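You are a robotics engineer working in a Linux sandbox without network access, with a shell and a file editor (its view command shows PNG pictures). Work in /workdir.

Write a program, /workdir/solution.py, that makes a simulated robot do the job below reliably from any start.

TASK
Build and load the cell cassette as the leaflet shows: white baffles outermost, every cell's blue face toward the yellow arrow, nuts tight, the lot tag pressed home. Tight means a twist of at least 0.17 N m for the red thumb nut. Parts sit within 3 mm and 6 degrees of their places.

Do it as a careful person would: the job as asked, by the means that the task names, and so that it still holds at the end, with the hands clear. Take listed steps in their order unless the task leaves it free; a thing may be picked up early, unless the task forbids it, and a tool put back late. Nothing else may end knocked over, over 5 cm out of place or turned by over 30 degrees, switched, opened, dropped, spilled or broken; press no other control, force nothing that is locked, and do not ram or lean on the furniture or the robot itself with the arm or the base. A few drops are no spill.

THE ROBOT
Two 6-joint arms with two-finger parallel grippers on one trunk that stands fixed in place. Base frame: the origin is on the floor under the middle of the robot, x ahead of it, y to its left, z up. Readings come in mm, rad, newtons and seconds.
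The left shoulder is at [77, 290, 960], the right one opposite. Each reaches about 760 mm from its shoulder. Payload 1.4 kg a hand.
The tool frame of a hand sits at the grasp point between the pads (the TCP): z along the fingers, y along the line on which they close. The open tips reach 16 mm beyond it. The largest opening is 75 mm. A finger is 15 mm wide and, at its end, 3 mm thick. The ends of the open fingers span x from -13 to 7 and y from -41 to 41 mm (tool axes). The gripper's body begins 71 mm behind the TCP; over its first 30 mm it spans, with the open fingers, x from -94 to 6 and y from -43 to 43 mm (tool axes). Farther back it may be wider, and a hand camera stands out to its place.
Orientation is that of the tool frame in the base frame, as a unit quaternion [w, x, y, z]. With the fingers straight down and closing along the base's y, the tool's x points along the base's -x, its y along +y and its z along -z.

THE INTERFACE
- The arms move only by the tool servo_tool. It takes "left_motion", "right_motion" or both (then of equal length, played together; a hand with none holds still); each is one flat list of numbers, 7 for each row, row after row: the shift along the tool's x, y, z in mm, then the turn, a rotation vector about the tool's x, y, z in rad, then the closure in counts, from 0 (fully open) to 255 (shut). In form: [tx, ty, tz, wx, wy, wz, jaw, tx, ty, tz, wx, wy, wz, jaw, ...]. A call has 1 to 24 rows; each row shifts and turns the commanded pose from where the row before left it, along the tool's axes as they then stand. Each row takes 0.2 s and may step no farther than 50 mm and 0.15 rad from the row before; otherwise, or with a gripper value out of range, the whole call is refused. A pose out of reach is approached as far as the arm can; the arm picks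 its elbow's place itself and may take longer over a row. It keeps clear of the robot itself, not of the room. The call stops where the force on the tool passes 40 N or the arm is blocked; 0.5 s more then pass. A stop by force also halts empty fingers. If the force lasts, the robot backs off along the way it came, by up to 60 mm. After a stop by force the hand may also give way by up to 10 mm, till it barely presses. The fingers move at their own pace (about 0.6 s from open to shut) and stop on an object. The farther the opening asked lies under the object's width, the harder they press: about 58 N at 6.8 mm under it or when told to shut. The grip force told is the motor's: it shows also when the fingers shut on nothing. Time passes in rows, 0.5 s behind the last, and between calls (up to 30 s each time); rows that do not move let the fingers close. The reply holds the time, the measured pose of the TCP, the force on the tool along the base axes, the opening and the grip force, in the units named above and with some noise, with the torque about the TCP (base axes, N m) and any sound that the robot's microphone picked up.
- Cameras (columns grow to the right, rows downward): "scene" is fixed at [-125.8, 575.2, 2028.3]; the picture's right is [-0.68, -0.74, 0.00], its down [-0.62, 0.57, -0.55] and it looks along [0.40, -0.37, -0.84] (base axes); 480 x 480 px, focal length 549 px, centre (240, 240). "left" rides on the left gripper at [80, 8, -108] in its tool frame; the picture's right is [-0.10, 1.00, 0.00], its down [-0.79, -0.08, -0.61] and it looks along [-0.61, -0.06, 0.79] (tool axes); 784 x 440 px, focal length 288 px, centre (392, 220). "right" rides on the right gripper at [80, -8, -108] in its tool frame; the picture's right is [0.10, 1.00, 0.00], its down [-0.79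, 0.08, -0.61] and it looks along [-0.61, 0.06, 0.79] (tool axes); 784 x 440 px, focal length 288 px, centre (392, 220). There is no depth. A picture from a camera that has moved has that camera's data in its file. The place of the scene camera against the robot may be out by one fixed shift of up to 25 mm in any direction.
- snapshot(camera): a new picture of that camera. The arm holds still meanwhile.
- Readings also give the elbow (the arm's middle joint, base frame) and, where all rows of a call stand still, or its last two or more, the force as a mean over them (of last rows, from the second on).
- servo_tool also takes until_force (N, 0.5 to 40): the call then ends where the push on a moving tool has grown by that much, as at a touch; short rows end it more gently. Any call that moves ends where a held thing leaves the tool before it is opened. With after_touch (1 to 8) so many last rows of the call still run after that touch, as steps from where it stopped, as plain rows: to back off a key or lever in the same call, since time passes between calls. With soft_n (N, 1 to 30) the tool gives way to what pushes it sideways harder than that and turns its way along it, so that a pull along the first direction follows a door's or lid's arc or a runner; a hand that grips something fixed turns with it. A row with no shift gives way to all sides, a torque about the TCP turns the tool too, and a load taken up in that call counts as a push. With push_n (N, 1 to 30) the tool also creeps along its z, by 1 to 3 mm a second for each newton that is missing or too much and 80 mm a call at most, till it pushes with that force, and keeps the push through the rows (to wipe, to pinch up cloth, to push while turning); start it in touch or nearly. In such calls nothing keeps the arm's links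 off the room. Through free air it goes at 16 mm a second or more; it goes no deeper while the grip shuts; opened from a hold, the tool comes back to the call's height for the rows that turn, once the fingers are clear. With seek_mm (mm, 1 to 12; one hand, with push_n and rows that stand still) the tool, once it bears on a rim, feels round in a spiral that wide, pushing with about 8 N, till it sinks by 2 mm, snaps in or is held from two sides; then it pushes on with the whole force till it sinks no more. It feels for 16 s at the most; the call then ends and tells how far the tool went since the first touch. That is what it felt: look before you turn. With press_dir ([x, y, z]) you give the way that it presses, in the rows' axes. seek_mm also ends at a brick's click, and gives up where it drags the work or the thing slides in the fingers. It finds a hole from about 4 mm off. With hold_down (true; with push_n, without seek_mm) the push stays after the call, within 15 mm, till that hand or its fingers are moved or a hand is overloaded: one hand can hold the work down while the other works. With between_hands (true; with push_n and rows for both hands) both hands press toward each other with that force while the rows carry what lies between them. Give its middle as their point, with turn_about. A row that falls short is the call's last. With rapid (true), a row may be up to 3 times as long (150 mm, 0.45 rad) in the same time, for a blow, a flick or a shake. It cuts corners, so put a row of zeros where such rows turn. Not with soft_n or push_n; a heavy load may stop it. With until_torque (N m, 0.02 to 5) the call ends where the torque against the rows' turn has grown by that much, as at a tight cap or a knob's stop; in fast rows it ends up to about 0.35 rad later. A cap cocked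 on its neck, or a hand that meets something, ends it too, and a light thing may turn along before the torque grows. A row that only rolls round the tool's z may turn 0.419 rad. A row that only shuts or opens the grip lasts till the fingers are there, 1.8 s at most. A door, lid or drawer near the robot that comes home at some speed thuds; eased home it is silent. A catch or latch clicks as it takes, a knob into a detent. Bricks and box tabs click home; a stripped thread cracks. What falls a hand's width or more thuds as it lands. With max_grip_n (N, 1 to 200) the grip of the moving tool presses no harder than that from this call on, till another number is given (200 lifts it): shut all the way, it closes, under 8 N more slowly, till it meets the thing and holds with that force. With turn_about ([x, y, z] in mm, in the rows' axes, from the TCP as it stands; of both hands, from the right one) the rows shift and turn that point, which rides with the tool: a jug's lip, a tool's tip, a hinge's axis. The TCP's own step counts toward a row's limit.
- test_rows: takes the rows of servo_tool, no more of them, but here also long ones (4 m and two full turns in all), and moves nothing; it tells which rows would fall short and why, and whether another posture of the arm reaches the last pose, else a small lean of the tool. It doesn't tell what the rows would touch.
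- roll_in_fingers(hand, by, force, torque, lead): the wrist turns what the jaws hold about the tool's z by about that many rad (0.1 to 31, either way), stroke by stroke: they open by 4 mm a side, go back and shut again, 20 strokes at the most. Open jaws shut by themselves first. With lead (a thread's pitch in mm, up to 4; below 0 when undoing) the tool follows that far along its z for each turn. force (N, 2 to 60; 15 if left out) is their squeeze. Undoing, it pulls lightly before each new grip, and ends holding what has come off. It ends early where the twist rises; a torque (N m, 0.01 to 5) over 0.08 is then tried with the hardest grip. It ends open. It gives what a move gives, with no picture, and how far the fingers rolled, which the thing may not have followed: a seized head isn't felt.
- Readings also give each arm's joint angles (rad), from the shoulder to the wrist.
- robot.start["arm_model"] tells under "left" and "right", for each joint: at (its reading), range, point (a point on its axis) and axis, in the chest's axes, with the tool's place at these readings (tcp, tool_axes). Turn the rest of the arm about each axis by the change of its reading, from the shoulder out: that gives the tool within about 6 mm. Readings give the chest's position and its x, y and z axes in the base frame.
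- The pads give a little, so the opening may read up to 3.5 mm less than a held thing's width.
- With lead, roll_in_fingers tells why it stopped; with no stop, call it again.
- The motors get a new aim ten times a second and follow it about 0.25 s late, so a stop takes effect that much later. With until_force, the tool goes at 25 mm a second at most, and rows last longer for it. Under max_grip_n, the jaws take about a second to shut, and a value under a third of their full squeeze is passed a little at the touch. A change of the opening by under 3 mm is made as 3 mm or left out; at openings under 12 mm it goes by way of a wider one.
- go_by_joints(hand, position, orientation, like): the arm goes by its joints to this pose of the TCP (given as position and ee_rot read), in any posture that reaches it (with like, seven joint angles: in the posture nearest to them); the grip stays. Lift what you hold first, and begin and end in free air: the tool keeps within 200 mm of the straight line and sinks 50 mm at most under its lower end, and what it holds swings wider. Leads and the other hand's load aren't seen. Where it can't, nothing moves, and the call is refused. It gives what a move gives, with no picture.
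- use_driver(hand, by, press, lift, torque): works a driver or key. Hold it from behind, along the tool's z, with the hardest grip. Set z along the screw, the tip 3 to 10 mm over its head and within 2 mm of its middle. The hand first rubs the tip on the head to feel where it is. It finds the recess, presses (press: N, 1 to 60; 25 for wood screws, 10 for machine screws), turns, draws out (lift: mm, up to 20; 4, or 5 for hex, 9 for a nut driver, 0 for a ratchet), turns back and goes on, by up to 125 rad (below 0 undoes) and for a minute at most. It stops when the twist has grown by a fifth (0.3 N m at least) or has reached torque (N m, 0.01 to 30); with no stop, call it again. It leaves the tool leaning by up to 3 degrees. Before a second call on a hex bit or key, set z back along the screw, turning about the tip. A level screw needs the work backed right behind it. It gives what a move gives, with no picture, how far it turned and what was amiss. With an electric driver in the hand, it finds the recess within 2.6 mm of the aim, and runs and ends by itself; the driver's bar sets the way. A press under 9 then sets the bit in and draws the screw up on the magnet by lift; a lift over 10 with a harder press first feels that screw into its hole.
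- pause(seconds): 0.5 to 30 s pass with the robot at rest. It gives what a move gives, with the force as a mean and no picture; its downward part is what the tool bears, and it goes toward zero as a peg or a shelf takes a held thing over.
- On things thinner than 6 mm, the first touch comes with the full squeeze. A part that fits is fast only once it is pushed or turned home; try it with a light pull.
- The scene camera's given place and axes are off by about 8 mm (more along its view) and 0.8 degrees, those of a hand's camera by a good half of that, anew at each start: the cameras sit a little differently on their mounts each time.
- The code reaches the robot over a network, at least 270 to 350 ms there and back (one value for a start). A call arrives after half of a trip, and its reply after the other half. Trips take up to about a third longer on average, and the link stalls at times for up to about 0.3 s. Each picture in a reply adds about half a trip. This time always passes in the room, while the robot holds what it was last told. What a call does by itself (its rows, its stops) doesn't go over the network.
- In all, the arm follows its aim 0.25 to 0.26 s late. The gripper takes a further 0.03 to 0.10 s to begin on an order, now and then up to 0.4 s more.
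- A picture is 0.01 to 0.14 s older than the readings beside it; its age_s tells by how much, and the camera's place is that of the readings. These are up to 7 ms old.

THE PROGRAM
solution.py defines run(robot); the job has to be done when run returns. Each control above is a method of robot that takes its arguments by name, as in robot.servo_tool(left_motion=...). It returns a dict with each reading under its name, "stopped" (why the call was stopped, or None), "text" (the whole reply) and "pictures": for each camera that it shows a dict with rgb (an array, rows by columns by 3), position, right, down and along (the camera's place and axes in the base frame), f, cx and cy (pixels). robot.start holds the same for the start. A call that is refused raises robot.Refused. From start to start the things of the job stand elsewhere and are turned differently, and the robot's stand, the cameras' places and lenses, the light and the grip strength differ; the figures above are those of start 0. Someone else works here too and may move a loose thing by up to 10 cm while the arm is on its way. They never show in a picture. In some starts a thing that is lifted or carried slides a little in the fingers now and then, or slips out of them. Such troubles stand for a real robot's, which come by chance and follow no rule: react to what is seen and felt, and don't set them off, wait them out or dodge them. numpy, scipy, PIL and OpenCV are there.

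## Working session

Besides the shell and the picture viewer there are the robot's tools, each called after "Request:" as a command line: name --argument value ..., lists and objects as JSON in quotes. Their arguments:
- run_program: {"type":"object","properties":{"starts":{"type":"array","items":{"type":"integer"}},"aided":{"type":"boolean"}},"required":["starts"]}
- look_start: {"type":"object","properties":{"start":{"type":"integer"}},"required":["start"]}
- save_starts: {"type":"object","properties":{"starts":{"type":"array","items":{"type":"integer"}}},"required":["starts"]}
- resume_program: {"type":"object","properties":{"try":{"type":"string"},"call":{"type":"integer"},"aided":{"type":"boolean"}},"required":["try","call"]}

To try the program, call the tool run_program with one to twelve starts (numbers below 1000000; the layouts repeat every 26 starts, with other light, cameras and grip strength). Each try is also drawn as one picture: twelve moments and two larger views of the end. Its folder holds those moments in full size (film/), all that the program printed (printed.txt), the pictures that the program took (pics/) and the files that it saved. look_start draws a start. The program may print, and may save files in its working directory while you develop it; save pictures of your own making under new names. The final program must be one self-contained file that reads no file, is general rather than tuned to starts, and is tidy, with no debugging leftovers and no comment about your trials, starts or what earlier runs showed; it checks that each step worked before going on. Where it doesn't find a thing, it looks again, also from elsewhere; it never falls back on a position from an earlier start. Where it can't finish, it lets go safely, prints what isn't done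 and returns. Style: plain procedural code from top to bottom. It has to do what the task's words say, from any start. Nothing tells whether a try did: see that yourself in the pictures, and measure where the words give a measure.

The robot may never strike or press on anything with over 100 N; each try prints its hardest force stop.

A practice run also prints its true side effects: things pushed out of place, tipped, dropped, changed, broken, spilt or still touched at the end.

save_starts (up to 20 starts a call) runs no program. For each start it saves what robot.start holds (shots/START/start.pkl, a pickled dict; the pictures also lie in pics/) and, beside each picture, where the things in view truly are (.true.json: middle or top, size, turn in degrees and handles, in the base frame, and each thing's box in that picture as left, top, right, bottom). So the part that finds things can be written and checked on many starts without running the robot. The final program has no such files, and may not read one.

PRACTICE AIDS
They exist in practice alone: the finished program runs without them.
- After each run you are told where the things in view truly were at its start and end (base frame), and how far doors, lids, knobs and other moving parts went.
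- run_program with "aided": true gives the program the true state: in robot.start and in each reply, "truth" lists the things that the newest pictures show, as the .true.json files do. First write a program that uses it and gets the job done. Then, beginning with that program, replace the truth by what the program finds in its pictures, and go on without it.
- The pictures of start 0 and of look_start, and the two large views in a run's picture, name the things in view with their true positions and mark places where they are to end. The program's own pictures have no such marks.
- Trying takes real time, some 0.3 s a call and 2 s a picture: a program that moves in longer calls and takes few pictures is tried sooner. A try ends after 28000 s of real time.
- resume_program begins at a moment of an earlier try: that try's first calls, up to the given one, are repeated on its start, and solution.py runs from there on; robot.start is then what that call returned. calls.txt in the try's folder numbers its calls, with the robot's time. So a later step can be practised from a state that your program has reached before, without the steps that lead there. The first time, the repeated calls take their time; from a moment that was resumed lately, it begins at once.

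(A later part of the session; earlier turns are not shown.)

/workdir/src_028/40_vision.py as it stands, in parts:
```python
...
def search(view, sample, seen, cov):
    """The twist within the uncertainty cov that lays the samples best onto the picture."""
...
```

Request:
run_program --starts '[1,11,14,20,23,24,0,3]' --aided true

```text
start 1: the program ran to its end; ended at 1363 s after 641 calls; force stops 0; side effects: none; picture: runs/029_start1/film.png
truly, at the start (base frame, mm): cassette base middle [460.0, -27.0, 790.0], turned -88.0 degrees; end plate middle [486.0, 321.0, 781.0], turned -85.0 degrees; side comb middle [433.0, 149.0, 747.0], turned 3.0 degrees; end plate middle [491.0, 268.0, 781.0], turned -85.0 degrees; side comb middle [468.0, 203.0, 747.0], turned -3.0 degrees; baffle plate middle [551.0, -284.0, 780.0], turned -83.0 degrees; half-cut solar cell middle [398.0, -303.0, 780.0], turned -83.0 degrees; half-cut solar cell middle [420.0, -300.0, 780.0], turned -83.0 degrees; half-cut solar cell middle [442.0, -298.0, 780.0], turned -83.0 degrees; half-cut solar cell middle [464.0, -295.0, 780.0], turned -83.0 degrees; half-cut solar cell middle [486.0, -292.0, 780.0], turned -83.0 degrees; half-cut solar cell middle [507.0, -289.0, 780.0], turned -83.0 degrees; half-cut solar cell middle [529.0, -286.0, 780.0], turned -83.0 degrees; baffle plate middle [573.0, -281.0, 780.0], turned -83.0 degrees; locking bar middle [308.0, -42.0, 745.0], turned -92.0 degrees; red thumb nut middle [321.0, -206.0, 747.0], turned -70.0 degrees
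truly, at the end (base frame, mm): cassette base middle [456.0, -27.0, 790.0], turned -90.0 degrees; end plate middle [456.0, 74.0, 783.0], turned -89.0 degrees; side comb middle [433.0, 149.0, 747.0], turned 3.0 degrees; end plate middle [457.0, -154.0, 783.0], turned -90.0 degrees; side comb middle [468.0, 203.0, 747.0], turned -3.0 degrees; baffle plate middle [551.0, -284.0, 780.0], turned -83.0 degrees; half-cut solar cell middle [398.0, -303.0, 780.0], turned -83.0 degrees; half-cut solar cell middle [420.0, -300.0, 780.0], turned -83.0 degrees; half-cut solar cell middle [442.0, -298.0, 780.0], turned -83.0 degrees; half-cut solar cell middle [464.0, -295.0, 780.0], turned -83.0 degrees; half-cut solar cell middle [486.0, -292.0, 780.0], turned -83.0 degrees; half-cut solar cell middle [507.0, -289.0, 780.0], turned -83.0 degrees; half-cut solar cell middle [529.0, -286.0, 780.0], turned -83.0 degrees; baffle plate middle [573.0, -281.0, 780.0], turned -83.0 degrees; locking bar middle [456.0, -39.0, 821.0], turned -90.0 degrees; red thumb nut middle [457.0, -154.0, 833.0], turned 122.0 degrees
The cassette is built and loaded.

start 11: the program ran to its end; ended at 1112 s after 534 calls; force stops 0; side effects: none; picture: runs/029_start11/film.png
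truly, at the start (base frame, mm): cassette base middle [530.0, -63.0, 790.0], turned -76.0 degrees; end plate middle [575.0, 318.0, 781.0], turned -76.0 degrees; side comb middle [490.0, 127.0, 747.0], turned -1.0 degrees; end plate middle [589.0, 266.0, 781.0], turned -76.0 degrees; side comb middle [464.0, 199.0, 747.0], turned 3.0 degrees; baffle plate middle [576.0, -372.0, 780.0], turned -100.0 degrees; half-cut solar cell middle [424.0, -344.0, 780.0], turned -100.0 degrees; half-cut solar cell middle [446.0, -348.0, 780.0], turned -100.0 degrees; half-cut solar cell middle [467.0, -352.0, 780.0], turned -100.0 degrees; half-cut solar cell middle [489.0, -356.0, 780.0], turned -100.0 degrees; half-cut solar cell middle [511.0, -360.0, 780.0], turned -100.0 degrees; half-cut solar cell middle [532.0, -364.0, 780.0], turned -100.0 degrees; half-cut solar cell middle [554.0, -368.0, 780.0], turned -100.0 degrees; baffle plate middle [597.0, -375.0, 780.0], turned -100.0 degrees; locking bar middle [340.0, -43.0, 745.0], turned -97.0 degrees; red thumb nut middle [752.0, -265.0, 747.0], turned -24.0 degrees
truly, at the end (base frame, mm): cassette base middle [405.0, -64.0, 790.0], turned -94.0 degrees; end plate middle [397.0, -191.0, 783.0], turned -94.0 degrees; side comb middle [432.0, 436.0, 747.0], turned 28.0 degrees; end plate middle [411.0, 36.0, 783.0], turned -94.0 degrees; side comb middle [437.0, 371.0, 747.0], turned 29.0 degrees; baffle plate middle [576.0, -372.0, 780.0], turned -100.0 degrees; half-cut solar cell middle [424.0, -344.0, 780.0], turned -100.0 degrees; half-cut solar cell middle [446.0, -348.0, 780.0], turned -100.0 degrees; half-cut solar cell middle [467.0, -352.0, 780.0], turned -100.0 degrees; half-cut solar cell middle [489.0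, -356.0, 780.0], turned -100.0 degrees; half-cut solar cell middle [511.0, -360.0, 780.0], turned -100.0 degrees; half-cut solar cell middle [532.0, -364.0, 780.0], turned -100.0 degrees; half-cut solar cell middle [554.0, -368.0, 780.0], turned -100.0 degrees; baffle plate middle [597.0, -375.0, 780.0], turned -100.0 degrees; locking bar middle [405.0, -78.0, 821.0], turned -94.0 degrees; red thumb nut middle [752.0, -265.0, 747.0], turned -24.0 degrees
Trying again: comb 2 is not where it was
Giving up: no way to mount nut 1
Not done: nut 1

start 14: the program ran to its end; ended at 1694 s after 866 calls; force stops 0; side effects: none; picture: runs/029_start14/film.png
truly, at the start (base frame, mm): cassette base middle [596.0, -44.0, 790.0], turned 2.0 degrees; end plate middle [565.0, 260.0, 781.0], turned -90.0 degrees; side comb middle [489.0, 127.0, 747.0], turned 14.0 degrees; end plate middle [565.0, 206.0, 781.0], turned -90.0 degrees; side comb middle [571.0, 380.0, 747.0], turned 8.0 degrees; baffle plate middle [604.0, -348.0, 780.0], turned -73.0 degrees; half-cut solar cell middle [457.0, -393.0, 780.0], turned -73.0 degrees; half-cut solar cell middle [478.0, -387.0, 780.0], turned -73.0 degrees; half-cut solar cell middle [499.0, -380.0, 780.0], turned -73.0 degrees; half-cut solar cell middle [520.0, -374.0, 780.0], turned -73.0 degrees; half-cut solar cell middle [541.0, -367.0, 780.0], turned -73.0 degrees; half-cut solar cell middle [562.0, -361.0, 780.0], turned -73.0 degrees; half-cut solar cell middle [583.0, -354.0, 780.0], turned -73.0 degrees; baffle plate middle [625.0, -341.0, 780.0], turned -73.0 degrees; locking bar middle [408.0, -72.0, 745.0], turned -92.0 degrees; red thumb nut middle [465.0, -183.0, 747.0], turned 111.0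 degrees
truly, at the end (base frame, mm): cassette base middle [535.0, -11.0, 790.0], turned 38.0 degrees; end plate middle [456.0, -73.0, 783.0], turned -142.0 degrees; end plate middle [636.0, 66.0, 783.0], turned -142.0 degrees; side comb middle [571.0, 380.0, 747.0], turned 8.0 degrees; baffle plate middle [604.0, -348.0, 780.0], turned -73.0 degrees; half-cut solar cell middle [457.0, -393.0, 780.0], turned -73.0 degrees; half-cut solar cell middle [478.0, -387.0, 780.0], turned -73.0 degrees; half-cut solar cell middle [499.0, -380.0, 780.0], turned -73.0 degrees; half-cut solar cell middle [520.0, -374.0, 780.0], turned -73.0 degrees; half-cut solar cell middle [541.0, -367.0, 780.0], turned -73.0 degrees; half-cut solar cell middle [562.0, -361.0, 780.0], turned -73.0 degrees; half-cut solar cell middle [583.0, -354.0, 780.0], turned -73.0 degrees; baffle plate middle [625.0, -341.0, 780.0], turned -73.0 degrees; locking bar middle [546.0, -3.0, 821.0], turned -142.0 degrees; red thumb nut middle [636.0, 67.0, 833.0], turned 64.0 degrees; red thumb nut middle [455.0, -73.0, 833.0], turned 178.0 degrees
The cassette is built and loaded.

start 20: the program ran to its end; ended at 1040 s after 371 calls; force stops 0; side effects: none; picture: runs/029_start20/film.png
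truly, at the start (base frame, mm): cassette base middle [478.0, 29.0, 790.0], turned -89.0 degrees; end plate middle [665.0, 414.0, 781.0], turned -84.0 degrees; side comb middle [540.0, 230.0, 747.0], turned -8.0 degrees; end plate middle [670.0, 360.0, 781.0], turned -84.0 degrees; side comb middle [576.0, 304.0, 747.0], turned 178.0 degrees; baffle plate middle [530.0, -250.0, 780.0], turned -107.0 degrees; half-cut solar cell middle [383.0, -204.0, 780.0], turned -107.0 degrees; half-cut solar cell middle [404.0, -211.0, 780.0], turned -107.0 degrees; half-cut solar cell middle [425.0, -217.0, 780.0], turned -107.0 degrees; half-cut solar cell middle [446.0, -224.0, 780.0], turned -107.0 degrees; half-cut solar cell middle [467.0, -231.0, 780.0], turned -107.0 degrees; half-cut solar cell middle [488.0, -237.0, 780.0], turned -107.0 degrees; half-cut solar cell middle [509.0, -244.0, 780.0], turned -107.0 degrees; baffle plate middle [551.0, -257.0, 780.0], turned -107.0 degrees; locking bar middle [332.0, 119.0, 745.0], turned -87.0 degrees; red thumb nut middle [652.0, -94.0, 747.0], turned -115.0 degrees
truly, at the end (base frame, mm): cassette base middle [570.0, -22.0, 790.0], turned -153.0 degrees; end plate middle [457.0, -80.0, 783.0], turned -153.0 degrees; side comb middle [540.0, 230.0, 747.0], turned -8.0 degrees; end plate middle [660.0, 23.0, 783.0], turned -153.0 degrees; side comb middle [576.0, 304.0, 747.0], turned 178.0 degrees; baffle plate middle [530.0, -251.0, 780.0], turned -107.0 degrees; half-cut solar cell middle [383.0, -205.0, 780.0], turned -107.0 degrees; half-cut solar cell middle [404.0, -211.0, 780.0], turned -107.0 degrees; half-cut solar cell middle [425.0, -218.0, 780.0], turned -107.0 degrees; half-cut solar cell middle [446.0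, -225.0, 780.0], turned -107.0 degrees; half-cut solar cell middle [467.0, -231.0, 780.0], turned -107.0 degrees; half-cut solar cell middle [488.0, -238.0, 780.0], turned -107.0 degrees; half-cut solar cell middle [509.0, -244.0, 780.0], turned -107.0 degrees; baffle plate middle [551.0, -257.0, 780.0], turned -107.0 degrees; locking bar middle [557.0, -28.0, 821.0], turned -153.0 degrees; red thumb nut middle [456.0, -80.0, 834.0], turned -65.0 degrees
          ^^^^^^^^^^^^^^^^^^^^^^^^^^^^
SystemError: dev cap

start 23: the program ran to its end; ended at 1658 s after 819 calls; force stops 0; side effects: none; picture: runs/029_start23/film.png
truly, at the start (base frame, mm): cassette base middle [511.0, 62.0, 790.0], turned -84.0 degrees; end plate middle [525.0, 433.0, 781.0], turned -103.0 degrees; side comb middle [510.0, 249.0, 747.0], turned 0.0 degrees; end plate middle [513.0, 381.0, 781.0], turned -103.0 degrees; side comb middle [586.0, 290.0, 747.0], turned 179.0 degrees; baffle plate middle [579.0, -263.0, 780.0], turned -120.0 degrees; half-cut solar cell middle [446.0, -186.0, 780.0], turned -120.0 degrees; half-cut solar cell middle [465.0, -197.0, 780.0], turned -120.0 degrees; half-cut solar cell middle [484.0, -208.0, 780.0], turned -120.0 degrees; half-cut solar cell middle [503.0, -219.0, 780.0], turned -120.0 degrees; half-cut solar cell middle [522.0, -230.0, 780.0], turned -120.0 degrees; half-cut solar cell middle [541.0, -241.0, 780.0], turned -120.0 degrees; half-cut solar cell middle [560.0, -252.0, 780.0], turned -120.0 degrees; baffle plate middle [599.0, -273.0, 780.0], turned -120.0 degrees; locking bar middle [351.0, 45.0, 745.0], turned -92.0 degrees; red thumb nut middle [327.0, -147.0, 747.0], turned 53.0 degrees
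truly, at the end (base frame, mm): cassette base middle [547.0, 77.0, 790.0], turned -98.0 degrees; end plate middle [530.0, -49.0, 783.0], turned -98.0 degrees; side comb middle [510.0, 249.0, 747.0], turned 0.0 degrees; end plate middle [561.0, 177.0, 783.0], turned -97.0 degrees; side comb middle [586.0, 290.0, 747.0], turned 179.0 degrees; baffle plate middle [579.0, -263.0, 780.0], turned -120.0 degrees; half-cut solar cell middle [446.0, -186.0, 780.0], turned -120.0 degrees; half-cut solar cell middle [465.0, -197.0, 780.0], turned -120.0 degrees; half-cut solar cell middle [484.0, -208.0, 780.0], turned -120.0 degrees; half-cut solar cell middle [503.0, -219.0, 780.0], turned -120.0 degrees; half-cut solar cell middle [522.0, -230.0, 780.0], turned -120.0 degrees; half-cut solar cell middle [541.0, -241.0, 780.0], turned -120.0 degrees; half-cut solar cell middle [560.0, -252.0, 780.0], turned -120.0 degrees; baffle plate middle [599.0, -273.0, 780.0], turned -120.0 degrees; locking bar middle [545.0, 65.0, 821.0], turned -98.0 degrees; red thumb nut middle [561.0, 177.0, 833.0], turned 17.0 degrees
The cassette is built and loaded.

start 24: the program ran to its end; ended at 280 s after 104 calls; force stops 0; side effects: none; picture: runs/029_start24/film.png
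truly, at the start (base frame, mm): cassette base middle [467.0, -16.0, 790.0], turned -83.0 degrees; end plate middle [488.0, 407.0, 781.0], turned -76.0 degrees; side comb middle [490.0, 208.0, 747.0], turned -3.0 degrees; end plate middle [501.0, 355.0, 781.0], turned -76.0 degrees; side comb middle [488.0, 257.0, 747.0], turned 3.0 degrees; baffle plate middle [519.0, -310.0, 780.0], turned -95.0 degrees; half-cut solar cell middle [365.0, -297.0, 780.0], turned -95.0 degrees; half-cut solar cell middle [387.0, -298.0, 780.0], turned -95.0 degrees; half-cut solar cell middle [409.0, -300.0, 780.0], turned -95.0 degrees; half-cut solar cell middle [431.0, -302.0, 780.0], turned -95.0 degrees; half-cut solar cell middle [453.0, -304.0, 780.0], turned -95.0 degrees; half-cut solar cell middle [475.0, -306.0, 780.0], turned -95.0 degrees; half-cut solar cell middle [497.0, -308.0, 780.0], turned -95.0 degrees; baffle plate middle [541.0, -312.0, 780.0], turned -95.0 degrees; locking bar middle [270.0, -164.0, 745.0], turned 92.0 degrees; red thumb nut middle [319.0, -195.0, 747.0], turned 5.0 degrees
truly, at the end (base frame, mm): cassette base middle [467.0, -17.0, 790.0], turned -83.0 degrees; end plate middle [456.0, 84.0, 783.0], turned -84.0 degrees; side comb middle [490.0, 208.0, 747.0], turned -3.0 degrees; end plate middle [481.0, -143.0, 783.0], turned -83.0 degrees; side comb middle [488.0, 257.0, 747.0], turned 3.0 degrees; baffle plate middle [519.0, -310.0, 780.0], turned -95.0 degrees; half-cut solar cell middle [365.0, -297.0, 780.0], turned -95.0 degrees; half-cut solar cell middle [387.0, -298.0, 780.0], turned -95.0 degrees; half-cut solar cell middle [409.0, -300.0, 780.0], turned -95.0 degrees; half-cut solar cell middle [431.0, -302.0, 780.0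], turned -95.0 degrees; half-cut solar cell middle [453.0, -304.0, 780.0], turned -95.0 degrees; half-cut solar cell middle [475.0, -306.0, 780.0], turned -95.0 degrees; half-cut solar cell middle [497.0, -308.0, 780.0], turned -95.0 degrees; baffle plate middle [541.0, -312.0, 780.0], turned -95.0 degrees; locking bar middle [270.0, -164.0, 745.0], turned 92.0 degrees; red thumb nut middle [319.0, -195.0, 747.0], turned 5.0 degrees
solution.py:1584: RuntimeWarning: invalid value encountered in divide
  axes = np.swapaxes(axes / norm(axes)[..., None], -1, -2)
Giving up: no way to mount bar
Not done: bar, nut 1, nut 2

start 0: the program ran to its end; ended at 1783 s after 795 calls; force stops 0; side effects: none; picture: runs/029_start0/film.png
truly, at the start (base frame, mm): cassette base middle [483.0, 70.0, 790.0], turned -96.0 degrees; end plate middle [465.0, 427.0, 781.0], turned -92.0 degrees; side comb middle [423.0, 285.0, 747.0], turned 8.0 degrees; end plate middle [463.0, 373.0, 781.0], turned -92.0 degrees; side comb middle [532.0, 502.0, 747.0], turned -168.0 degrees; baffle plate middle [587.0, -232.0, 780.0], turned -89.0 degrees; half-cut solar cell middle [433.0, -236.0, 780.0], turned -89.0 degrees; half-cut solar cell middle [455.0, -235.0, 780.0], turned -89.0 degrees; half-cut solar cell middle [477.0, -235.0, 780.0], turned -89.0 degrees; half-cut solar cell middle [499.0, -234.0, 780.0], turned -89.0 degrees; half-cut solar cell middle [521.0, -234.0, 780.0], turned -89.0 degrees; half-cut solar cell middle [543.0, -233.0, 780.0], turned -89.0 degrees; half-cut solar cell middle [565.0, -233.0, 780.0], turned -89.0 degrees; baffle plate middle [609.0, -232.0, 780.0], turned -89.0 degrees; locking bar middle [285.0, -7.0, 745.0], turned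 -87.0 degrees; red thumb nut middle [323.0, -318.0, 747.0], turned -87.0 degrees
truly, at the end (base frame, mm): cassette base middle [488.0, 69.0, 790.0], turned -97.0 degrees; end plate middle [501.0, 169.0, 783.0], turned -97.0 degrees; side comb middle [423.0, 285.0, 747.0], turned 8.0 degrees; end plate middle [473.0, -57.0, 783.0], turned -97.0 degrees; side comb middle [532.0, 502.0, 747.0], turned -168.0 degrees; baffle plate middle [587.0, -232.0, 780.0], turned -89.0 degrees; half-cut solar cell middle [433.0, -236.0, 780.0], turned -89.0 degrees; half-cut solar cell middle [455.0, -235.0, 780.0], turned -89.0 degrees; half-cut solar cell middle [477.0, -235.0, 780.0], turned -89.0 degrees; half-cut solar cell middle [499.0, -234.0, 780.0], turned -89.0 degrees; half-cut solar cell middle [521.0, -234.0, 780.0], turned -89.0 degrees; half-cut solar cell middle [543.0, -233.0, 780.0], turned -89.0 degrees; half-cut solar cell middle [565.0, -233.0, 780.0], turned -89.0 degrees; baffle plate middle [609.0, -232.0, 780.0], turned -89.0 degrees; locking bar middle [486.0, 56.0, 821.0], turned -97.0 degrees; red thumb nut middle [473.0, -57.0, 833.0], turned -88.0 degrees
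Trying again: bar is not where it was
Trying again: bar is not where it was
Trying again: stopped in row 6 (left hand): the held thing left the tool; the commanded pose is now the measured one
The cassette is built and loaded.

start 3: the program ran to its end; ended at 1901 s after 880 calls; force stops 0; side effects: cs nut1 is still touched; picture: runs/029_start3/film.png
truly, at the start (base frame, mm): cassette base middle [470.0, 71.0, 790.0], turned -80.0 degrees; end plate middle [619.0, 489.0, 781.0], turned -92.0 degrees; side comb middle [510.0, 291.0, 747.0], turned 1.0 degrees; end plate middle [617.0, 435.0, 781.0], turned -92.0 degrees; side comb middle [574.0, 355.0, 747.0], turned 6.0 degrees; baffle plate middle [603.0, -219.0, 780.0], turned -98.0 degrees; half-cut solar cell middle [451.0, -198.0, 780.0], turned -98.0 degrees; half-cut solar cell middle [473.0, -201.0, 780.0], turned -98.0 degrees; half-cut solar cell middle [494.0, -204.0, 780.0], turned -98.0 degrees; half-cut solar cell middle [516.0, -207.0, 780.0], turned -98.0 degrees; half-cut solar cell middle [538.0, -210.0, 780.0], turned -98.0 degrees; half-cut solar cell middle [560.0, -213.0, 780.0], turned -98.0 degrees; half-cut solar cell middle [582.0, -216.0, 780.0], turned -98.0 degrees; baffle plate middle [625.0, -222.0, 780.0], turned -98.0 degrees; locking bar middle [317.0, 347.0, 745.0], turned -85.0 degrees; red thumb nut middle [369.0, -268.0, 747.0], turned -137.0 degrees
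truly, at the end (base frame, mm): cassette base middle [470.0, 72.0, 790.0], turned -80.0 degrees; end plate middle [493.0, -53.0, 783.0], turned -79.0 degrees; side comb middle [510.0, 291.0, 747.0], turned 1.0 degrees; end plate middle [452.0, 172.0, 783.0], turned -80.0 degrees; side comb middle [574.0, 355.0, 747.0], turned 6.0 degrees; baffle plate middle [603.0, -219.0, 780.0], turned -98.0 degrees; half-cut solar cell middle [451.0, -198.0, 780.0], turned -98.0 degrees; half-cut solar cell middle [473.0, -201.0, 780.0], turned -98.0 degrees; half-cut solar cell middle [494.0, -204.0, 780.0], turned -98.0 degrees; half-cut solar cell middle [516.0, -207.0, 780.0], turned -98.0 degrees; half-cut solar cell middle [538.0, -210.0, 780.0], turned -98.0 degrees; half-cut solar cell middle [560.0, -213.0, 780.0], turned -98.0 degrees; half-cut solar cell middle [582.0, -216.0, 780.0], turned -98.0 degrees; baffle plate middle [625.0, -222.0, 780.0], turned -98.0 degrees; locking bar middle [473.0, 59.0, 821.0], turned 100.0 degrees; red thumb nut middle [452.0, 171.0, 833.0], turned 88.0 degrees
          ^^^^^^^^^^^^^^^^^^^^^^^^^^^^
SystemError: dev cap
```

```bash
cd /workdir; grep -E 'TIGHTEN|RAMP|ROLLED|roll_in|NUTTRUTH|stroke' runs/029_start14/log.txt | grep -v -E 'RAMP [0-9]+ hand.* [0-9.]+  \[' | cut -c1-${W:-250} | head -100
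```

```text
238 513.2 TIGHTEN nut 2 right 29 10.0 False
247 542.8 stroke 140 None 5.32 24.2 24.0 [-0.71 -1.82  3.5   0.43  0.31 -0.56] 0.03
254 563.6 stroke 140 None 5.39 24.5 24.5 [-1.28 -1.96  3.42  0.48 -0.15 -0.45] 0.04
260 581.5 stroke 140 None 4.95 24.2 24.2 [-1.49 -1.86  2.06  0.59 -0.3   0.07] 0.04
267 602.3 stroke 140 None 4.64 24.2 24.2 [-0.81 -2.01  3.27  0.52 -0.3  -0.49] 0.02
273 620.4 stroke 140 None 4.29 24.7 24.0 [ 2.07 -2.05  2.49  0.43  0.59 -0.83] 0.06
279 638.3 stroke 140 None 4.03 24.5 24.5 [-0.86 -1.78  2.26  0.6  -0.32 -0.36] 0.05
284 653.8 stroke 140 None 3.62 24.5 24.2 [-1.48 -1.45  1.3   0.67 -0.46 -0.24] 0.05
291 673.8 stroke 140 None 3.3 24.2 24.2 [-1.76 -2.02  1.95  0.63 -0.21 -0.31] 0.06
296 689.1 stroke 140 None 2.98 24.7 24.7 [-1.14 -2.03  1.42  0.55 -0.07 -0.21] 0.02
301 704.2 stroke 140 None 2.67 24.0 24.0 [-1.83 -2.18  0.93  0.72 -0.15 -0.49] 0.03
306 719.5 stroke 140 None 2.37 24.2 24.2 [-0.37 -2.    0.86  0.72 -0.15 -0.41] 0.0
311 734.6 stroke 140 None 2.08 24.5 24.5 [-1.37 -2.12  0.43  0.53 -0.21 -0.68] 0.06
316 749.7 stroke 140 None 2.66 24.0 24.0 [-1.38 -2.47  0.94  0.74 -0.15  0.08] 0.01
321 764.8 stroke 140 None 2.57 24.5 24.5 [-1.2  -2.36  0.89  0.68 -0.14 -0.2 ] 0.04
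326 779.5 stroke 140 None 2.2 24.5 24.5 [-1.67 -1.98  0.24  0.62 -0.26 -0.3 ] 0.06
331 792.7 stroke 40 None 1.8 24.0 24.0 [ 2.58 -1.77 -0.01  0.21  0.62 -0.27] 0.04
336 802.6 stroke 40 None 1.63 24.2 24.2 [ 2.23 -2.55 -0.18  0.24  0.52 -0.37] 0.0
341 813.0 stroke 40 None 1.51 24.5 23.8 [-2.36 -2.68 -0.01  0.3  -0.45 -1.02] 0.15
346 823.0 RAMP start 1.37 None
352 829.4 RAMP 200 hand 0.91 M 0.06 open 23.5 56.7 None []
357 834.8 RAMP 200 hand 2.2 M -0.01 open 23.5 56.8 None []
362 840.2 RAMP 300 hand 4.79 M 0.04 open 23.5 57.3 None []
367 845.6 RAMP 300 hand 6.9 M 0.07 open 23.5 57.3 None []
372 851.1 RAMP 400 hand 10.07 M 0.1 open 23.5 57.0 None []
377 856.5 RAMP 400 hand 12.92 M 0.16 open 23.5 57.4 None []
381 861.4 RAMP end None
385 870.5 RAMP start 1.32 None
391 877.1 RAMP 400 hand 1.96 M 0.19 open 23.8 57.3 None []
396 882.6 RAMP 400 hand 3.58 M 0.23 open 23.8 56.9 None []
401 888.0 RAMP 500 hand 6.01 M 0.23 open 23.8 56.7 None []
406 893.6 RAMP 500 hand 8.12 M 0.28 open 23.8 57.2 None []
411 899.0 RAMP 600 hand 11.28 M 0.31 open 23.8 57.4 None []
416 904.5 RAMP 600 hand 13.96 M 0.34 open 23.8 56.7 None []
420 908.9 RAMP end None
424 917.6 RAMP start 1.21 None
430 924.3 RAMP 600 hand 2.67 M 0.31 open 23.3 57.0 None []
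435 929.8 RAMP 600 hand 4.79 M 0.34 open 23.3 57.4 None []
440 935.4 RAMP 750 hand 8.27 M 0.47 open 23.3 56.9 None []
445 940.8 RAMP 750 hand 11.41 M 0.38 open 23.3 56.5 None []
450 946.7 RAMP 900 hand 15.81 M 0.46 open 23.3 56.9 None []
455 952.7 RAMP 900 hand 19.81 M 0.53 open 23.3 57.1 None []
459 957.2 RAMP end None
463 965.8 RAMP start 1.21 None
469 973.0 RAMP 1000 hand 7.12 M 0.31 open 23.5 57.1 None []
474 979.1 RAMP 1000 hand 15.41 M 0.27 open 23.3 57.2 None []
479 985.6 RAMP 1300 hand 23.42 M 0.57 open 23.3 57.3 None []
484 991.4 RAMP 1300 hand 30.63 M 0.62 open 23.5 57.3 None []
489 997.9 RAMP 1600 hand 43.43 M 0.44 open 23.8 56.7 None []
494 1004.8 RAMP 1600 hand 58.96 M 0.26 open 23.8 56.9 None []
498 1009.4 RAMP end None
533 1087.7 TIGHTEN nut 1 left 16 38.0 False
538 1101.3 NUTTRUTH {'name': 'red thumb nut', 'centre': [615.0, 102.0, 839.0], 'size': [25.0, 25.0, 14.0], 'yaw': 124.0, 'tilt': 0, 'foot_top_z': [832.0, 846.0]}
541 1110.5 stroke 75 (124.0, 839.0) 7.8 23.8 23.8 [ 1.04  2.79  1.19 -0.57 -0.16 -0.59] 0.04
546 1122.0 stroke 75 (50.0, 839.0) 7.66 24.5 24.5 [ 0.15  2.85 -0.35 -0.59 -0.09 -0.39] 0.06
552 1136.3 stroke 75 (-25.0, 839.0) 7.44 23.8 23.8 [ 1.74  3.05  1.09 -0.33  0.05 -0.32] 0.06
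558 1149.9 stroke 75 (-99.0, 838.0) 7.08 24.5 24.5 [ 2.34  2.95  1.49 -0.64  0.37 -0.26] 0.04
563 1161.8 stroke 75 (-173.0, 838.0) 7.0 23.8 23.8 [ 0.26  2.85  0.51 -0.46  0.02 -0.41] 0.07
569 1176.0 stroke 75 (112.0, 838.0) 6.92 24.2 24.2 [ 2.75  3.08  2.   -0.69 -0.13 -0.51] 0.02
574 1188.3 stroke 75 (38.0, 838.0) 6.61 23.8 23.8 [ 2.45  2.5   0.81 -0.34  0.14 -0.38] 0.05
580 1202.5 stroke 75 (-37.0, 837.0) 6.27 24.2 24.2 [ 2.43  2.93  1.77 -0.45  0.35 -0.32] 0.0
587 1219.3 stroke 75 (-112.0, 837.0) 6.21 23.8 23.8 [ 0.17  2.89 -0.54 -0.29 -0.07 -0.06] 0.08
592 1230.9 stroke 75 (173.0, 837.0) 5.9 24.5 24.5 [ 2.33  2.62 -0.44 -0.5   0.42 -0.32] 0.06
597 1242.8 stroke 75 (98.0, 837.0) 5.87 24.0 23.8 [ 1.43  3.08 -0.94 -0.29  0.34 -0.3 ] 0.0
603 1256.8 stroke 75 (23.0, 837.0) 5.65 24.5 24.5 [ 1.18  3.14  0.5  -0.61 -0.02 -0.4 ] 0.06
608 1268.6 stroke 75 (-51.0, 836.0) 5.39 23.8 23.8 [ 1.5   2.67  0.25 -0.34  0.45 -0.43] 0.02
613 1279.8 stroke 75 (-127.0, 836.0) 5.19 24.5 24.5 [ 1.89  2.99 -1.77 -0.65  0.12 -0.35] 0.06
618 1291.7 stroke 75 (159.0, 836.0) 4.83 23.8 23.8 [ 2.8   3.   -0.74 -0.65  0.1  -0.43] 0.03
623 1302.9 stroke 75 (83.0, 836.0) 4.6 24.5 24.5 [ 1.95  3.23 -0.91 -0.52  0.15 -0.5 ] 0.02
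628 1315.1 stroke 75 (9.0, 836.0) 4.47 24.0 23.8 [ 2.2   3.42 -0.22 -0.52 -0.12 -0.59] 0.05
633 1326.3 stroke 75 (-66.0, 835.0) 4.29 24.5 24.2 [ 1.7   2.87 -0.41 -0.57  0.14 -0.7 ] 0.03
640 1342.9 stroke 75 (-140.0, 835.0) 4.33 24.0 24.0 [ 3.11  2.64 -0.09 -0.52  0.03 -0.4 ] 0.04
645 1354.2 stroke 75 (145.0, 835.0) 3.98 24.5 24.5 [ 1.97  3.41 -1.47 -0.53  0.29 -0.44] 0.08
650 1365.4 stroke 75 (71.0, 835.0) 3.76 24.2 24.2 [ 1.73  3.09 -0.65 -0.33  0.01 -0.64] 0.02
657 1381.9 stroke 75 (-3.0, 835.0) 3.73 24.2 24.2 [ 5.28  3.37  1.7  -0.47  0.21 -0.55] 0.02
663 1396.0 stroke 75 (-77.0, 834.0) 3.61 24.2 24.2 [ 4.    2.66  1.22 -0.47  0.37 -0.36] 0.05
670 1412.7 stroke 75 (-152.0, 834.0) 3.43 24.0 24.0 [ 1.3   2.93  0.31 -0.5  -0.18 -0.51] 0.0
677 1429.3 stroke 75 (134.0, 834.0) 3.09 24.2 24.2 [ 2.38  2.43  0.65 -0.55  0.23 -0.49] 0.07
682 1440.7 stroke 75 (59.0, 834.0) 3.0 24.2 23.8 [ 1.84  3.08 -1.77 -0.48  0.36 -0.41] 0.07
689 1456.8 stroke 75 (-11.0, 834.0) 2.75 24.5 24.5 [ 4.46  3.3   1.85 -0.64  0.32 -0.8 ] 0.06
694 1468.0 stroke 75 (-85.0, 833.0) 2.44 24.0 24.0 [ 2.34  3.42 -0.44 -0.67  0.18 -0.76] 0.06
699 1479.3 stroke 75 (-159.0, 833.0) 2.29 24.5 24.5 [ 1.64  3.3  -0.8  -0.71  0.17 -0.85] 0.03
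704 1490.3 stroke 75 (127.0, 833.0) 2.1 23.8 24.0 [ 2.84  2.93 -1.63 -0.37  0.33 -1.2 ] 0.14
709 1501.1 RAMP start 2.05 (112.0, 833.0)
715 1507.7 RAMP 200 hand 0.37 M 0.01 open 23.8 56.7 (112.0, 833.0) []
720 1513.1 RAMP 200 hand 0.67 M 0.14 open 23.8 57.5 (112.0, 833.0) []
725 1518.5 RAMP 300 hand 0.98 M 0.06 open 23.8 57.3 (112.0, 833.0) []
730 1524.0 RAMP 300 hand 1.35 M 0.2 open 23.8 57.0 (111.0, 833.0) []
735 1529.4 RAMP 400 hand 2.6 M 0.17 open 23.8 57.1 (110.0, 833.0) []
740 1534.8 RAMP 400 hand 3.94 M 0.22 open 23.8 57.1 (109.0, 833.0) []
744 1539.2 RAMP end (109.0, 833.0)
748 1547.3 RAMP start 2.13 (109.0, 833.0)
754 1553.9 RAMP 400 hand 0.51 M 0.18 open 23.8 56.5 (109.0, 833.0) []
759 1559.3 RAMP 400 hand 0.89 M 0.16 open 23.8 57.0 (109.0, 833.0) []
764 1564.8 RAMP 500 hand 1.74 M 0.17 open 23.8 57.1 (108.0, 833.0) []
769 1570.3 RAMP 500 hand 2.78 M 0.15 open 23.8 56.6 (107.0, 833.0) []
774 1575.8 RAMP 600 hand 3.64 M 0.2 open 23.8 57.2 (107.0, 833.0) []
779 1581.2 RAMP 600 hand 4.65 M 0.22 open 23.8 56.7 (106.0, 833.0) []
783 1585.8 RAMP end (106.0, 833.0)
787 1593.7 RAMP start 1.97 (106.0, 833.0)
```

```bash
cd /workdir && cat > dev/ramp.py <<'E'
import sys,re
for r in sys.argv[1:]:
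    print(r); out=[]; last=[]
    for l in open(r+'/log.txt'):
        w=l.split()
        if 'TIGHTEN' in l: print(' ',*out); out=[]; print(' ',*w[2:]); last=[]
        elif ' stroke ' in l: last=(last+[(re.search(r'None|\(([-0-9.]+)',l).group(0).strip('('),w[-1])])[-2:]
        elif 'RAMP start' in l: out.append(f'\n    {last if last else ""} S{w[4]}/'+re.search(r'None|\(([-0-9.]+)',l).group(0).strip('(')); last=[]
        elif 'RAMP end' in l: pass
        elif 'RAMP' in l:
            m=re.search(r'None|\(([-0-9]+)',l)
            if m: out.append(f"{w[3]}:{float(w[5]):.0f}°,{w[7]},{m.group(1) or ''}"+('' if l.strip().endswith('[]') else l[l.rindex('['):].strip()))
        elif 'ROLLED' in l or 'roll_in' in l: out.append('\n   '+l[:330].strip())
    print(' ',*out)
E
python dev/ramp.py runs/029_start{14,1,23,0,3,20} | grep -v '^ *$' | awk 'NR>6'
```

```text
  TIGHTEN nut 1 left 16 38.0 False
    [('-159.0', '0.03'), ('127.0', '0.14')] S2.05/112.0 200:0°,0.01,112 200:1°,0.14,112 300:1°,0.06,112 300:1°,0.2,111 400:3°,0.17,110 400:4°,0.22,109 
     S2.13/109.0 400:1°,0.18,109 400:1°,0.16,109 500:2°,0.17,108 500:3°,0.15,107 600:4°,0.2,107 600:5°,0.22,106 
     S1.97/106.0 600:1°,0.18,105 600:2°,0.16,104 750:4°,0.26,102 750:6°,0.24,100 900:9°,0.26,98 900:13°,0.34,95 
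     S1.79/95.0 1000:4°,0.3,91 1000:8°,0.43,88 1300:14°,0.47,83 1300:20°,0.53,77 1600:28°,0.63,70 1600:38°,0.44,64
runs/029_start1
  TIGHTEN nut 1 right 29 0.0 False
    [('-174.0', '0.12'), ('167.0', '0.13')] S1.68/158.0 200:1°,0.08,158 200:1°,0.12,158 300:3°,0.06,158 300:4°,0.13,158 400:6°,0.13,156 400:9°,0.17,155 
     S1.61/155.0 400:3°,0.14,154 400:5°,0.15,154 500:8°,0.14,153 500:11°,0.21,152 600:15°,0.19,150 600:18°,0.23,147 
     S1.67/147.0 600:3°,0.23,144 600:6°,0.3,142 750:10°,0.35,140 750:15°,0.28,139 900:23°,0.15,138 900:30°,0.31,137 
     S1.52/136.0 1000:6°,0.41,132 1000:12°,0.46,127 1300:22°,0.39,125 1300:35°,0.17,124 1600:49°,0.48,122 1600:65°,0.24,121
  TIGHTEN nut 2 left 29 0.0 True
   470 953.0 TEXT roll_in_fingers fingers rolled: 17.453 | strokes: 7 
   472 1026.7 ROLLED None [-6.02 -3.51  8.42  1.61 -0.32 93.78] 
   476 1035.9 TEXT roll_in_fingers fingers rolled: 17.453 | strokes: 7 
   478 1107.5 ROLLED None [-4.96 -6.17  5.17  1.2   0.24 94.82] 
   482 1117.0 TEXT roll_in_fingers fingers rolled: 4.241 | strokes: 4 | stopped: the twist at the wrist rose to the torque asked for 
   484 1155.0 ROLLED None [-3.45 -0.77  3.12  0.6   0.87 14.51] 
     S-0.17/None 200:0°,0.12, 200:0°,0.17, 300:1°,0.18, 300:2°,0.19, 400:3°,0.24, 400:4°,0.25, 
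     S0.15/None 400:1°,0.21, 400:2°,0.24, 500:4°,0.33, 500:6°,0.29, 600:8°,0.35, 600:9°,0.37, 
     S0.58/None 600:5°,0.17, 600:8°,0.31, 750:11°,0.41, 750:15°,0.36, 900:19°,0.48, 900:24°,0.47, 
     S0.94/None 1000:8°,0.29, 1000:17°,0.2, 1300:27°,0.52, 1300:37°,0.36, 1600:54°,0.31, 1600:69°,0.38,
runs/029_start23
  TIGHTEN nut 2 left 29 10.0 False
    [('-161.0', '0.05'), ('160.0', '0.13')] S1.06/121.0 200:0°,0.05,120 200:1°,0.09,120 300:2°,0.07,119 300:3°,0.08,119 400:6°,0.06,117 400:8°,0.09,115 
     S1.21/115.0 400:2°,0.15,113 400:4°,0.17,111 500:7°,0.2,109 500:9°,0.21,107 600:13°,0.24,104 600:16°,0.24,102 
     S1.01/102.0 600:2°,0.31,99 600:5°,0.3,97 750:8°,0.37,94 750:11°,0.33,91 900:16°,0.41,87 900:19°,0.47,84 
     S0.97/84.0 1000:8°,0.21,83 1000:16°,0.1,79 1300:28°,0.14,69 1300:40°,0.2,58 1600:55°,0.24,43 1600:70°,0.26,28
  TIGHTEN nut 1 right 27 20.0 False
    [('None', '0.04'), ('None', '0.14')] S1.77/None 200:1°,0.1, 200:1°,0.07, 300:3°,0.1, 300:4°,0.1, 400:6°,0.07, 400:8°,0.12, 
     S1.75/None 400:3°,0.09, 400:6°,0.07, 500:7°,0.18, 500:9°,0.12, 600:11°,0.28, 600:12°,0.34, 
     S1.78/None 600:3°,0.23, 600:5°,0.3, 750:10°,0.13, 750:15°,0.1, 900:22°,0.19, 900:28°,0.13, 
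     S1.78/None 1000:7°,0.2, 1000:12°,0.62, 1300:14°,0.87, 1300:17°,0.89, 1600:24°,0.7, 1600:31°,0.72,
runs/029_start0
  TIGHTEN nut 1 right 29 10.0 False
    [('157.0', '0.01'), ('118.0', '0.23')] S0.24/78.0 200:2°,-0.01,76 200:4°,0.03,74 300:7°,0.02,72 300:10°,0.05,69 400:14°,0.02,65 400:18°,0.02,61 
     S0.25/61.0 400:5°,0.0,56 400:9°,0.04,51 500:14°,0.05,45 500:20°,0.01,39 600:27°,0.06,33 600:34°,0.06,26 
     S0.13/25.0 600:7°,0.06,19 600:14°,0.06,12 750:22°,0.03,4 750:30°,0.06,-5 900:41°,0.04,-15 900:51°,0.07,-25 
     S0.1/-25.0 1000:11°,0.1,-35 1000:21°,0.18,-45 1300:32°,0.34,-56 1300:42°,0.4,-67 1600:55°,0.54,-79 1600:66°,0.66,-89
  TIGHTEN nut 2 left 29 0.0 True
   623 1300.6 TEXT roll_in_fingers fingers rolled: 11.17 | strokes: 6 
   625 1387.2 ROLLED None [ 1.59  2.32  8.94  0.27  1.17 99.51] 
   629 1396.2 TEXT roll_in_fingers fingers rolled: 7.33 | strokes: 6 
   631 1478.1 ROLLED None [-2.09 -4.6   5.22  1.7   0.05 97.03] 
   635 1486.9 TEXT roll_in_fingers fingers rolled: 2.775 | strokes: 5 
   637 1562.5 ROLLED None [-3.16 -2.53  4.42  1.26 -0.09 91.11] 
     S2.13/None 200:1°,-0.01, 200:3°,0.04, 300:5°,-0.02, 300:8°,0.02, 400:12°,0.07, 400:16°,0.01, 
     S2.33/None 400:3°,0.06, 400:6°,0.03, 500:11°,0.02, 500:16°,0.01, 600:22°,0.02, 600:29°,0.03, 
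     S2.29/None 600:6°,0.02, 600:12°,0.03, 750:20°,0.06, 750:29°,0.01, 900:39°,0.07, 900:49°,0.03, 
     S2.13/None 1000:11°,0.04, 1000:22°,0.04, 1300:37°,0.04, 1300:53°,0.05, 1600:73°,0.06, 1600:92°,0.03,
runs/029_start3
  TIGHTEN nut 2 left 29 0.0 False
    [('-122.0', '0.05'), ('-160.0', '0.14')] S1.44/-177.0 200:1°,0.07,-178 200:2°,0.06,-178 300:3°,0.1,-179 300:4°,0.12,-180 400:7°,0.14,179 400:9°,0.13,177 
     S1.42/177.0 400:2°,0.13,176 400:4°,0.17,174 500:6°,0.19,172 500:8°,0.23,170 600:12°,0.27,167 600:15°,0.28,165 
     S1.34/165.0 600:3°,0.21,162 600:5°,0.3,161 750:8°,0.35,157 750:11°,0.41,154 900:16°,0.47,150 900:24°,0.2,141 
     S1.27/141.0 1000:6°,0.43,140 1000:13°,0.25,139 1300:25°,0.24,131 1300:38°,0.26,119 1600:54°,0.3,103 1600:70°,0.27,88
runs/029_start20
  TIGHTEN nut 2 right 29 10.0 False
```

```bash
cd /workdir && grep -h TEXT runs/029_*/log.txt | cut -d' ' -f3- | sed -E 's/[0-9]+(\.[0-9]+)?/N/g' | sort | uniq -c | sort -rn | cut -c1-200 | head -20; grep -E 'RAMP|TRUE|fit base' runs/029_start3/log.txt | awk '/RAMP 900/{f=1} f' | head -32 | cut -c1-100; grep -E 'TIGHTEN|stroke|TROUBLE|SOUGHT' runs/029_start20/log.txt | head -20 | cut -c1-150
```

```text
      5 TEXT roll_in_fingers fingers rolled: N | strokes: N
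      2 TEXT servo_tool stopped in row N (right hand): the held thing left the tool; the commanded pose is now the measured one
      1 TEXT servo_tool stopped in row N (left hand): the held thing left the tool; the commanded pose is now the measured one
      1 TEXT roll_in_fingers fingers rolled: N | strokes: N | stopped: the twist at the wrist rose to the torque asked for
519 1150.7 RAMP 900 hand 13.54 M 0.4 open 23.6 57.9  []
522 1153.3 RAMP 900 hand 15.72 M 0.47 open 23.6 58.3 (150.0, 833.0) []
524 1156.4 RAMP 900 hand 19.79 M 0.19 open 23.6 58.7  []
527 1159.2 RAMP 900 hand 23.97 M 0.2 open 23.6 58.1 (141.0, 833.0) []
531 1163.8 RAMP end (141.0, 833.0)
533 1166.3   fit base 0 0.88 3467.83
533 1166.3    TRUE nut 2 [-113.6   -0.5   93. ] err [ 0.2 -0.5  1.3] tilt 0
535 1172.7 RAMP start 1.27 (141.0, 833.0)
538 1177.3 RAMP 1000 hand 2.93 M 0.43 open 23.8 58.0  []
541 1180.2 RAMP 1000 hand 5.81 M 0.43 open 23.8 57.6 (140.0, 833.0) []
543 1183.4 RAMP 1000 hand 9.16 M 0.32 open 23.6 58.1  []
546 1186.1 RAMP 1000 hand 13.09 M 0.25 open 23.6 58.4 (139.0, 833.0) []
548 1189.8 RAMP 1300 hand 19.02 M 0.19 open 23.2 58.2  []
551 1192.9 RAMP 1300 hand 25.44 M 0.24 open 23.4 57.8 (131.0, 833.0) []
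553 1196.6 RAMP 1300 hand 31.66 M 0.26 open 23.4 57.9  []
556 1199.6 RAMP 1300 hand 37.61 M 0.26 open 23.2 58.3 (119.0, 833.0) []
558 1203.4 RAMP 1600 hand 45.7 M 0.28 open 23.2 58.1  []
561 1206.6 RAMP 1600 hand 54.02 M 0.3 open 23.2 57.6 (103.0, 833.0) []
563 1210.5 RAMP 1600 hand 62.02 M 0.22 open 23.2 58.3  []
566 1213.8 RAMP 1600 hand 69.83 M 0.27 open 23.2 58.0 (88.0, 833.0) []
570 1218.4 RAMP end (88.0, 833.0)
586 1253.4   fit base 0 0.9 4698.98
589 1263.6   fit base 0 0.82 3799.6
589 1263.6   fit base 1 0.83 3797.23
589 1263.6   fit base 4 0.83 3799.03
593 1273.8   fit base 0 0.91 4765.04
595 1277.6   fit base 0 0.9 4844.49
598 1281.8   fit base 0 0.91 4887.04
602 1291.0   fit base 0 0.91 4969.42
603 1291.0   fit base 0 0.82 3768.48
603 1291.0   fit base 1 0.82 3773.31
603 1291.0   fit base 4 0.82 3776.72
152 336.0 TIGHTEN nut 2 right 29 10.0 False
162 368.3 stroke 140 (-160.0, 839.0) 5.63 23.9 23.9 [ 2.27 -1.9   0.13  0.36  0.64 -0.38] 0.02
168 386.0 stroke 140 (60.0, 839.0) 5.66 24.5 24.0 [ 0.79 -2.29  1.44  0.45  0.72 -0.68] 0.03
175 406.4 stroke 140 (-88.0, 839.0) 5.56 24.6 24.4 [ 3.05 -2.45  0.97  0.47  0.84 -0.68] 0.06
182 426.5 stroke 140 (133.0, 838.0) 5.61 24.2 24.1 [ 2.67 -2.12 -0.57  0.34  0.66 -0.26] 0.03
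188 444.2 stroke 140 (-5.0, 838.0) 5.55 24.3 23.9 [ 1.48 -2.21  1.2   0.38  0.51 -0.46] 0.03
195 464.3 stroke 140 (-148.0, 837.0) 5.36 24.6 24.5 [-0.16 -2.41  1.36  0.37 -0.12 -0.82] 0.07
202 483.1 stroke 140 (82.0, 837.0) 5.2 23.9 24.6 [  0.11  -2.31   1.05 -13.73   0.15 -80.29] 0.05
208 498.9 stroke 140 (67.0, 837.0) 5.12 24.7 24.0 [ 2.89 -2.4   0.56  0.75  0.83 -0.88] 0.08
213 514.1 stroke 140 (-60.0, 837.0) 4.91 24.4 24.4 [ 1.98 -2.27 -0.81  0.63  0.51 -0.55] 0.04
218 529.4 stroke 140 (161.0, 836.0) 4.62 24.6 24.5 [ 0.9  -2.37 -0.23  0.57  0.4  -0.64] 0.07
225 550.2 stroke 140 (24.0, 836.0) 4.36 24.0 23.9 [ 2.04 -2.25  0.11  0.24  0.42 -0.29] 0.07
232 571.3 stroke 140 (-118.0, 835.0) 4.03 24.4 24.3 [ 0.68 -2.51 -0.23  0.31  0.62 -0.64] 0.05
239 592.3 stroke 140 (100.0, 835.0) 3.89 24.4 24.0 [-4.73 -2.07  0.66  0.25 -0.58 -0.3 ] 0.08
246 612.4 stroke 140 (-56.0, 835.0) 3.48 24.6 21.7 [-7.5  -1.57  0.39  0.16 -1.61  0.36] 0.01
252 630.5 stroke 140 (168.0, 834.0) 3.29 23.9 35.8 [-3.07 -1.15 -0.51  0.03  0.02 -0.37] 0.03
255 637.0 SOUGHT base False
259 654.1 stroke 140 (85.0, 834.0) 3.29 0.0 0.0 [ 2.49 -3.41  5.07  1.3   0.47 -0.26] 0.01
262 660.7 SOUGHT base False
266 678.4 stroke 140 (62.0, 834.0) 3.29 0.5 0.5 [ 3.25 -1.86  5.22  0.6   0.9  -0.45] 0.02
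```

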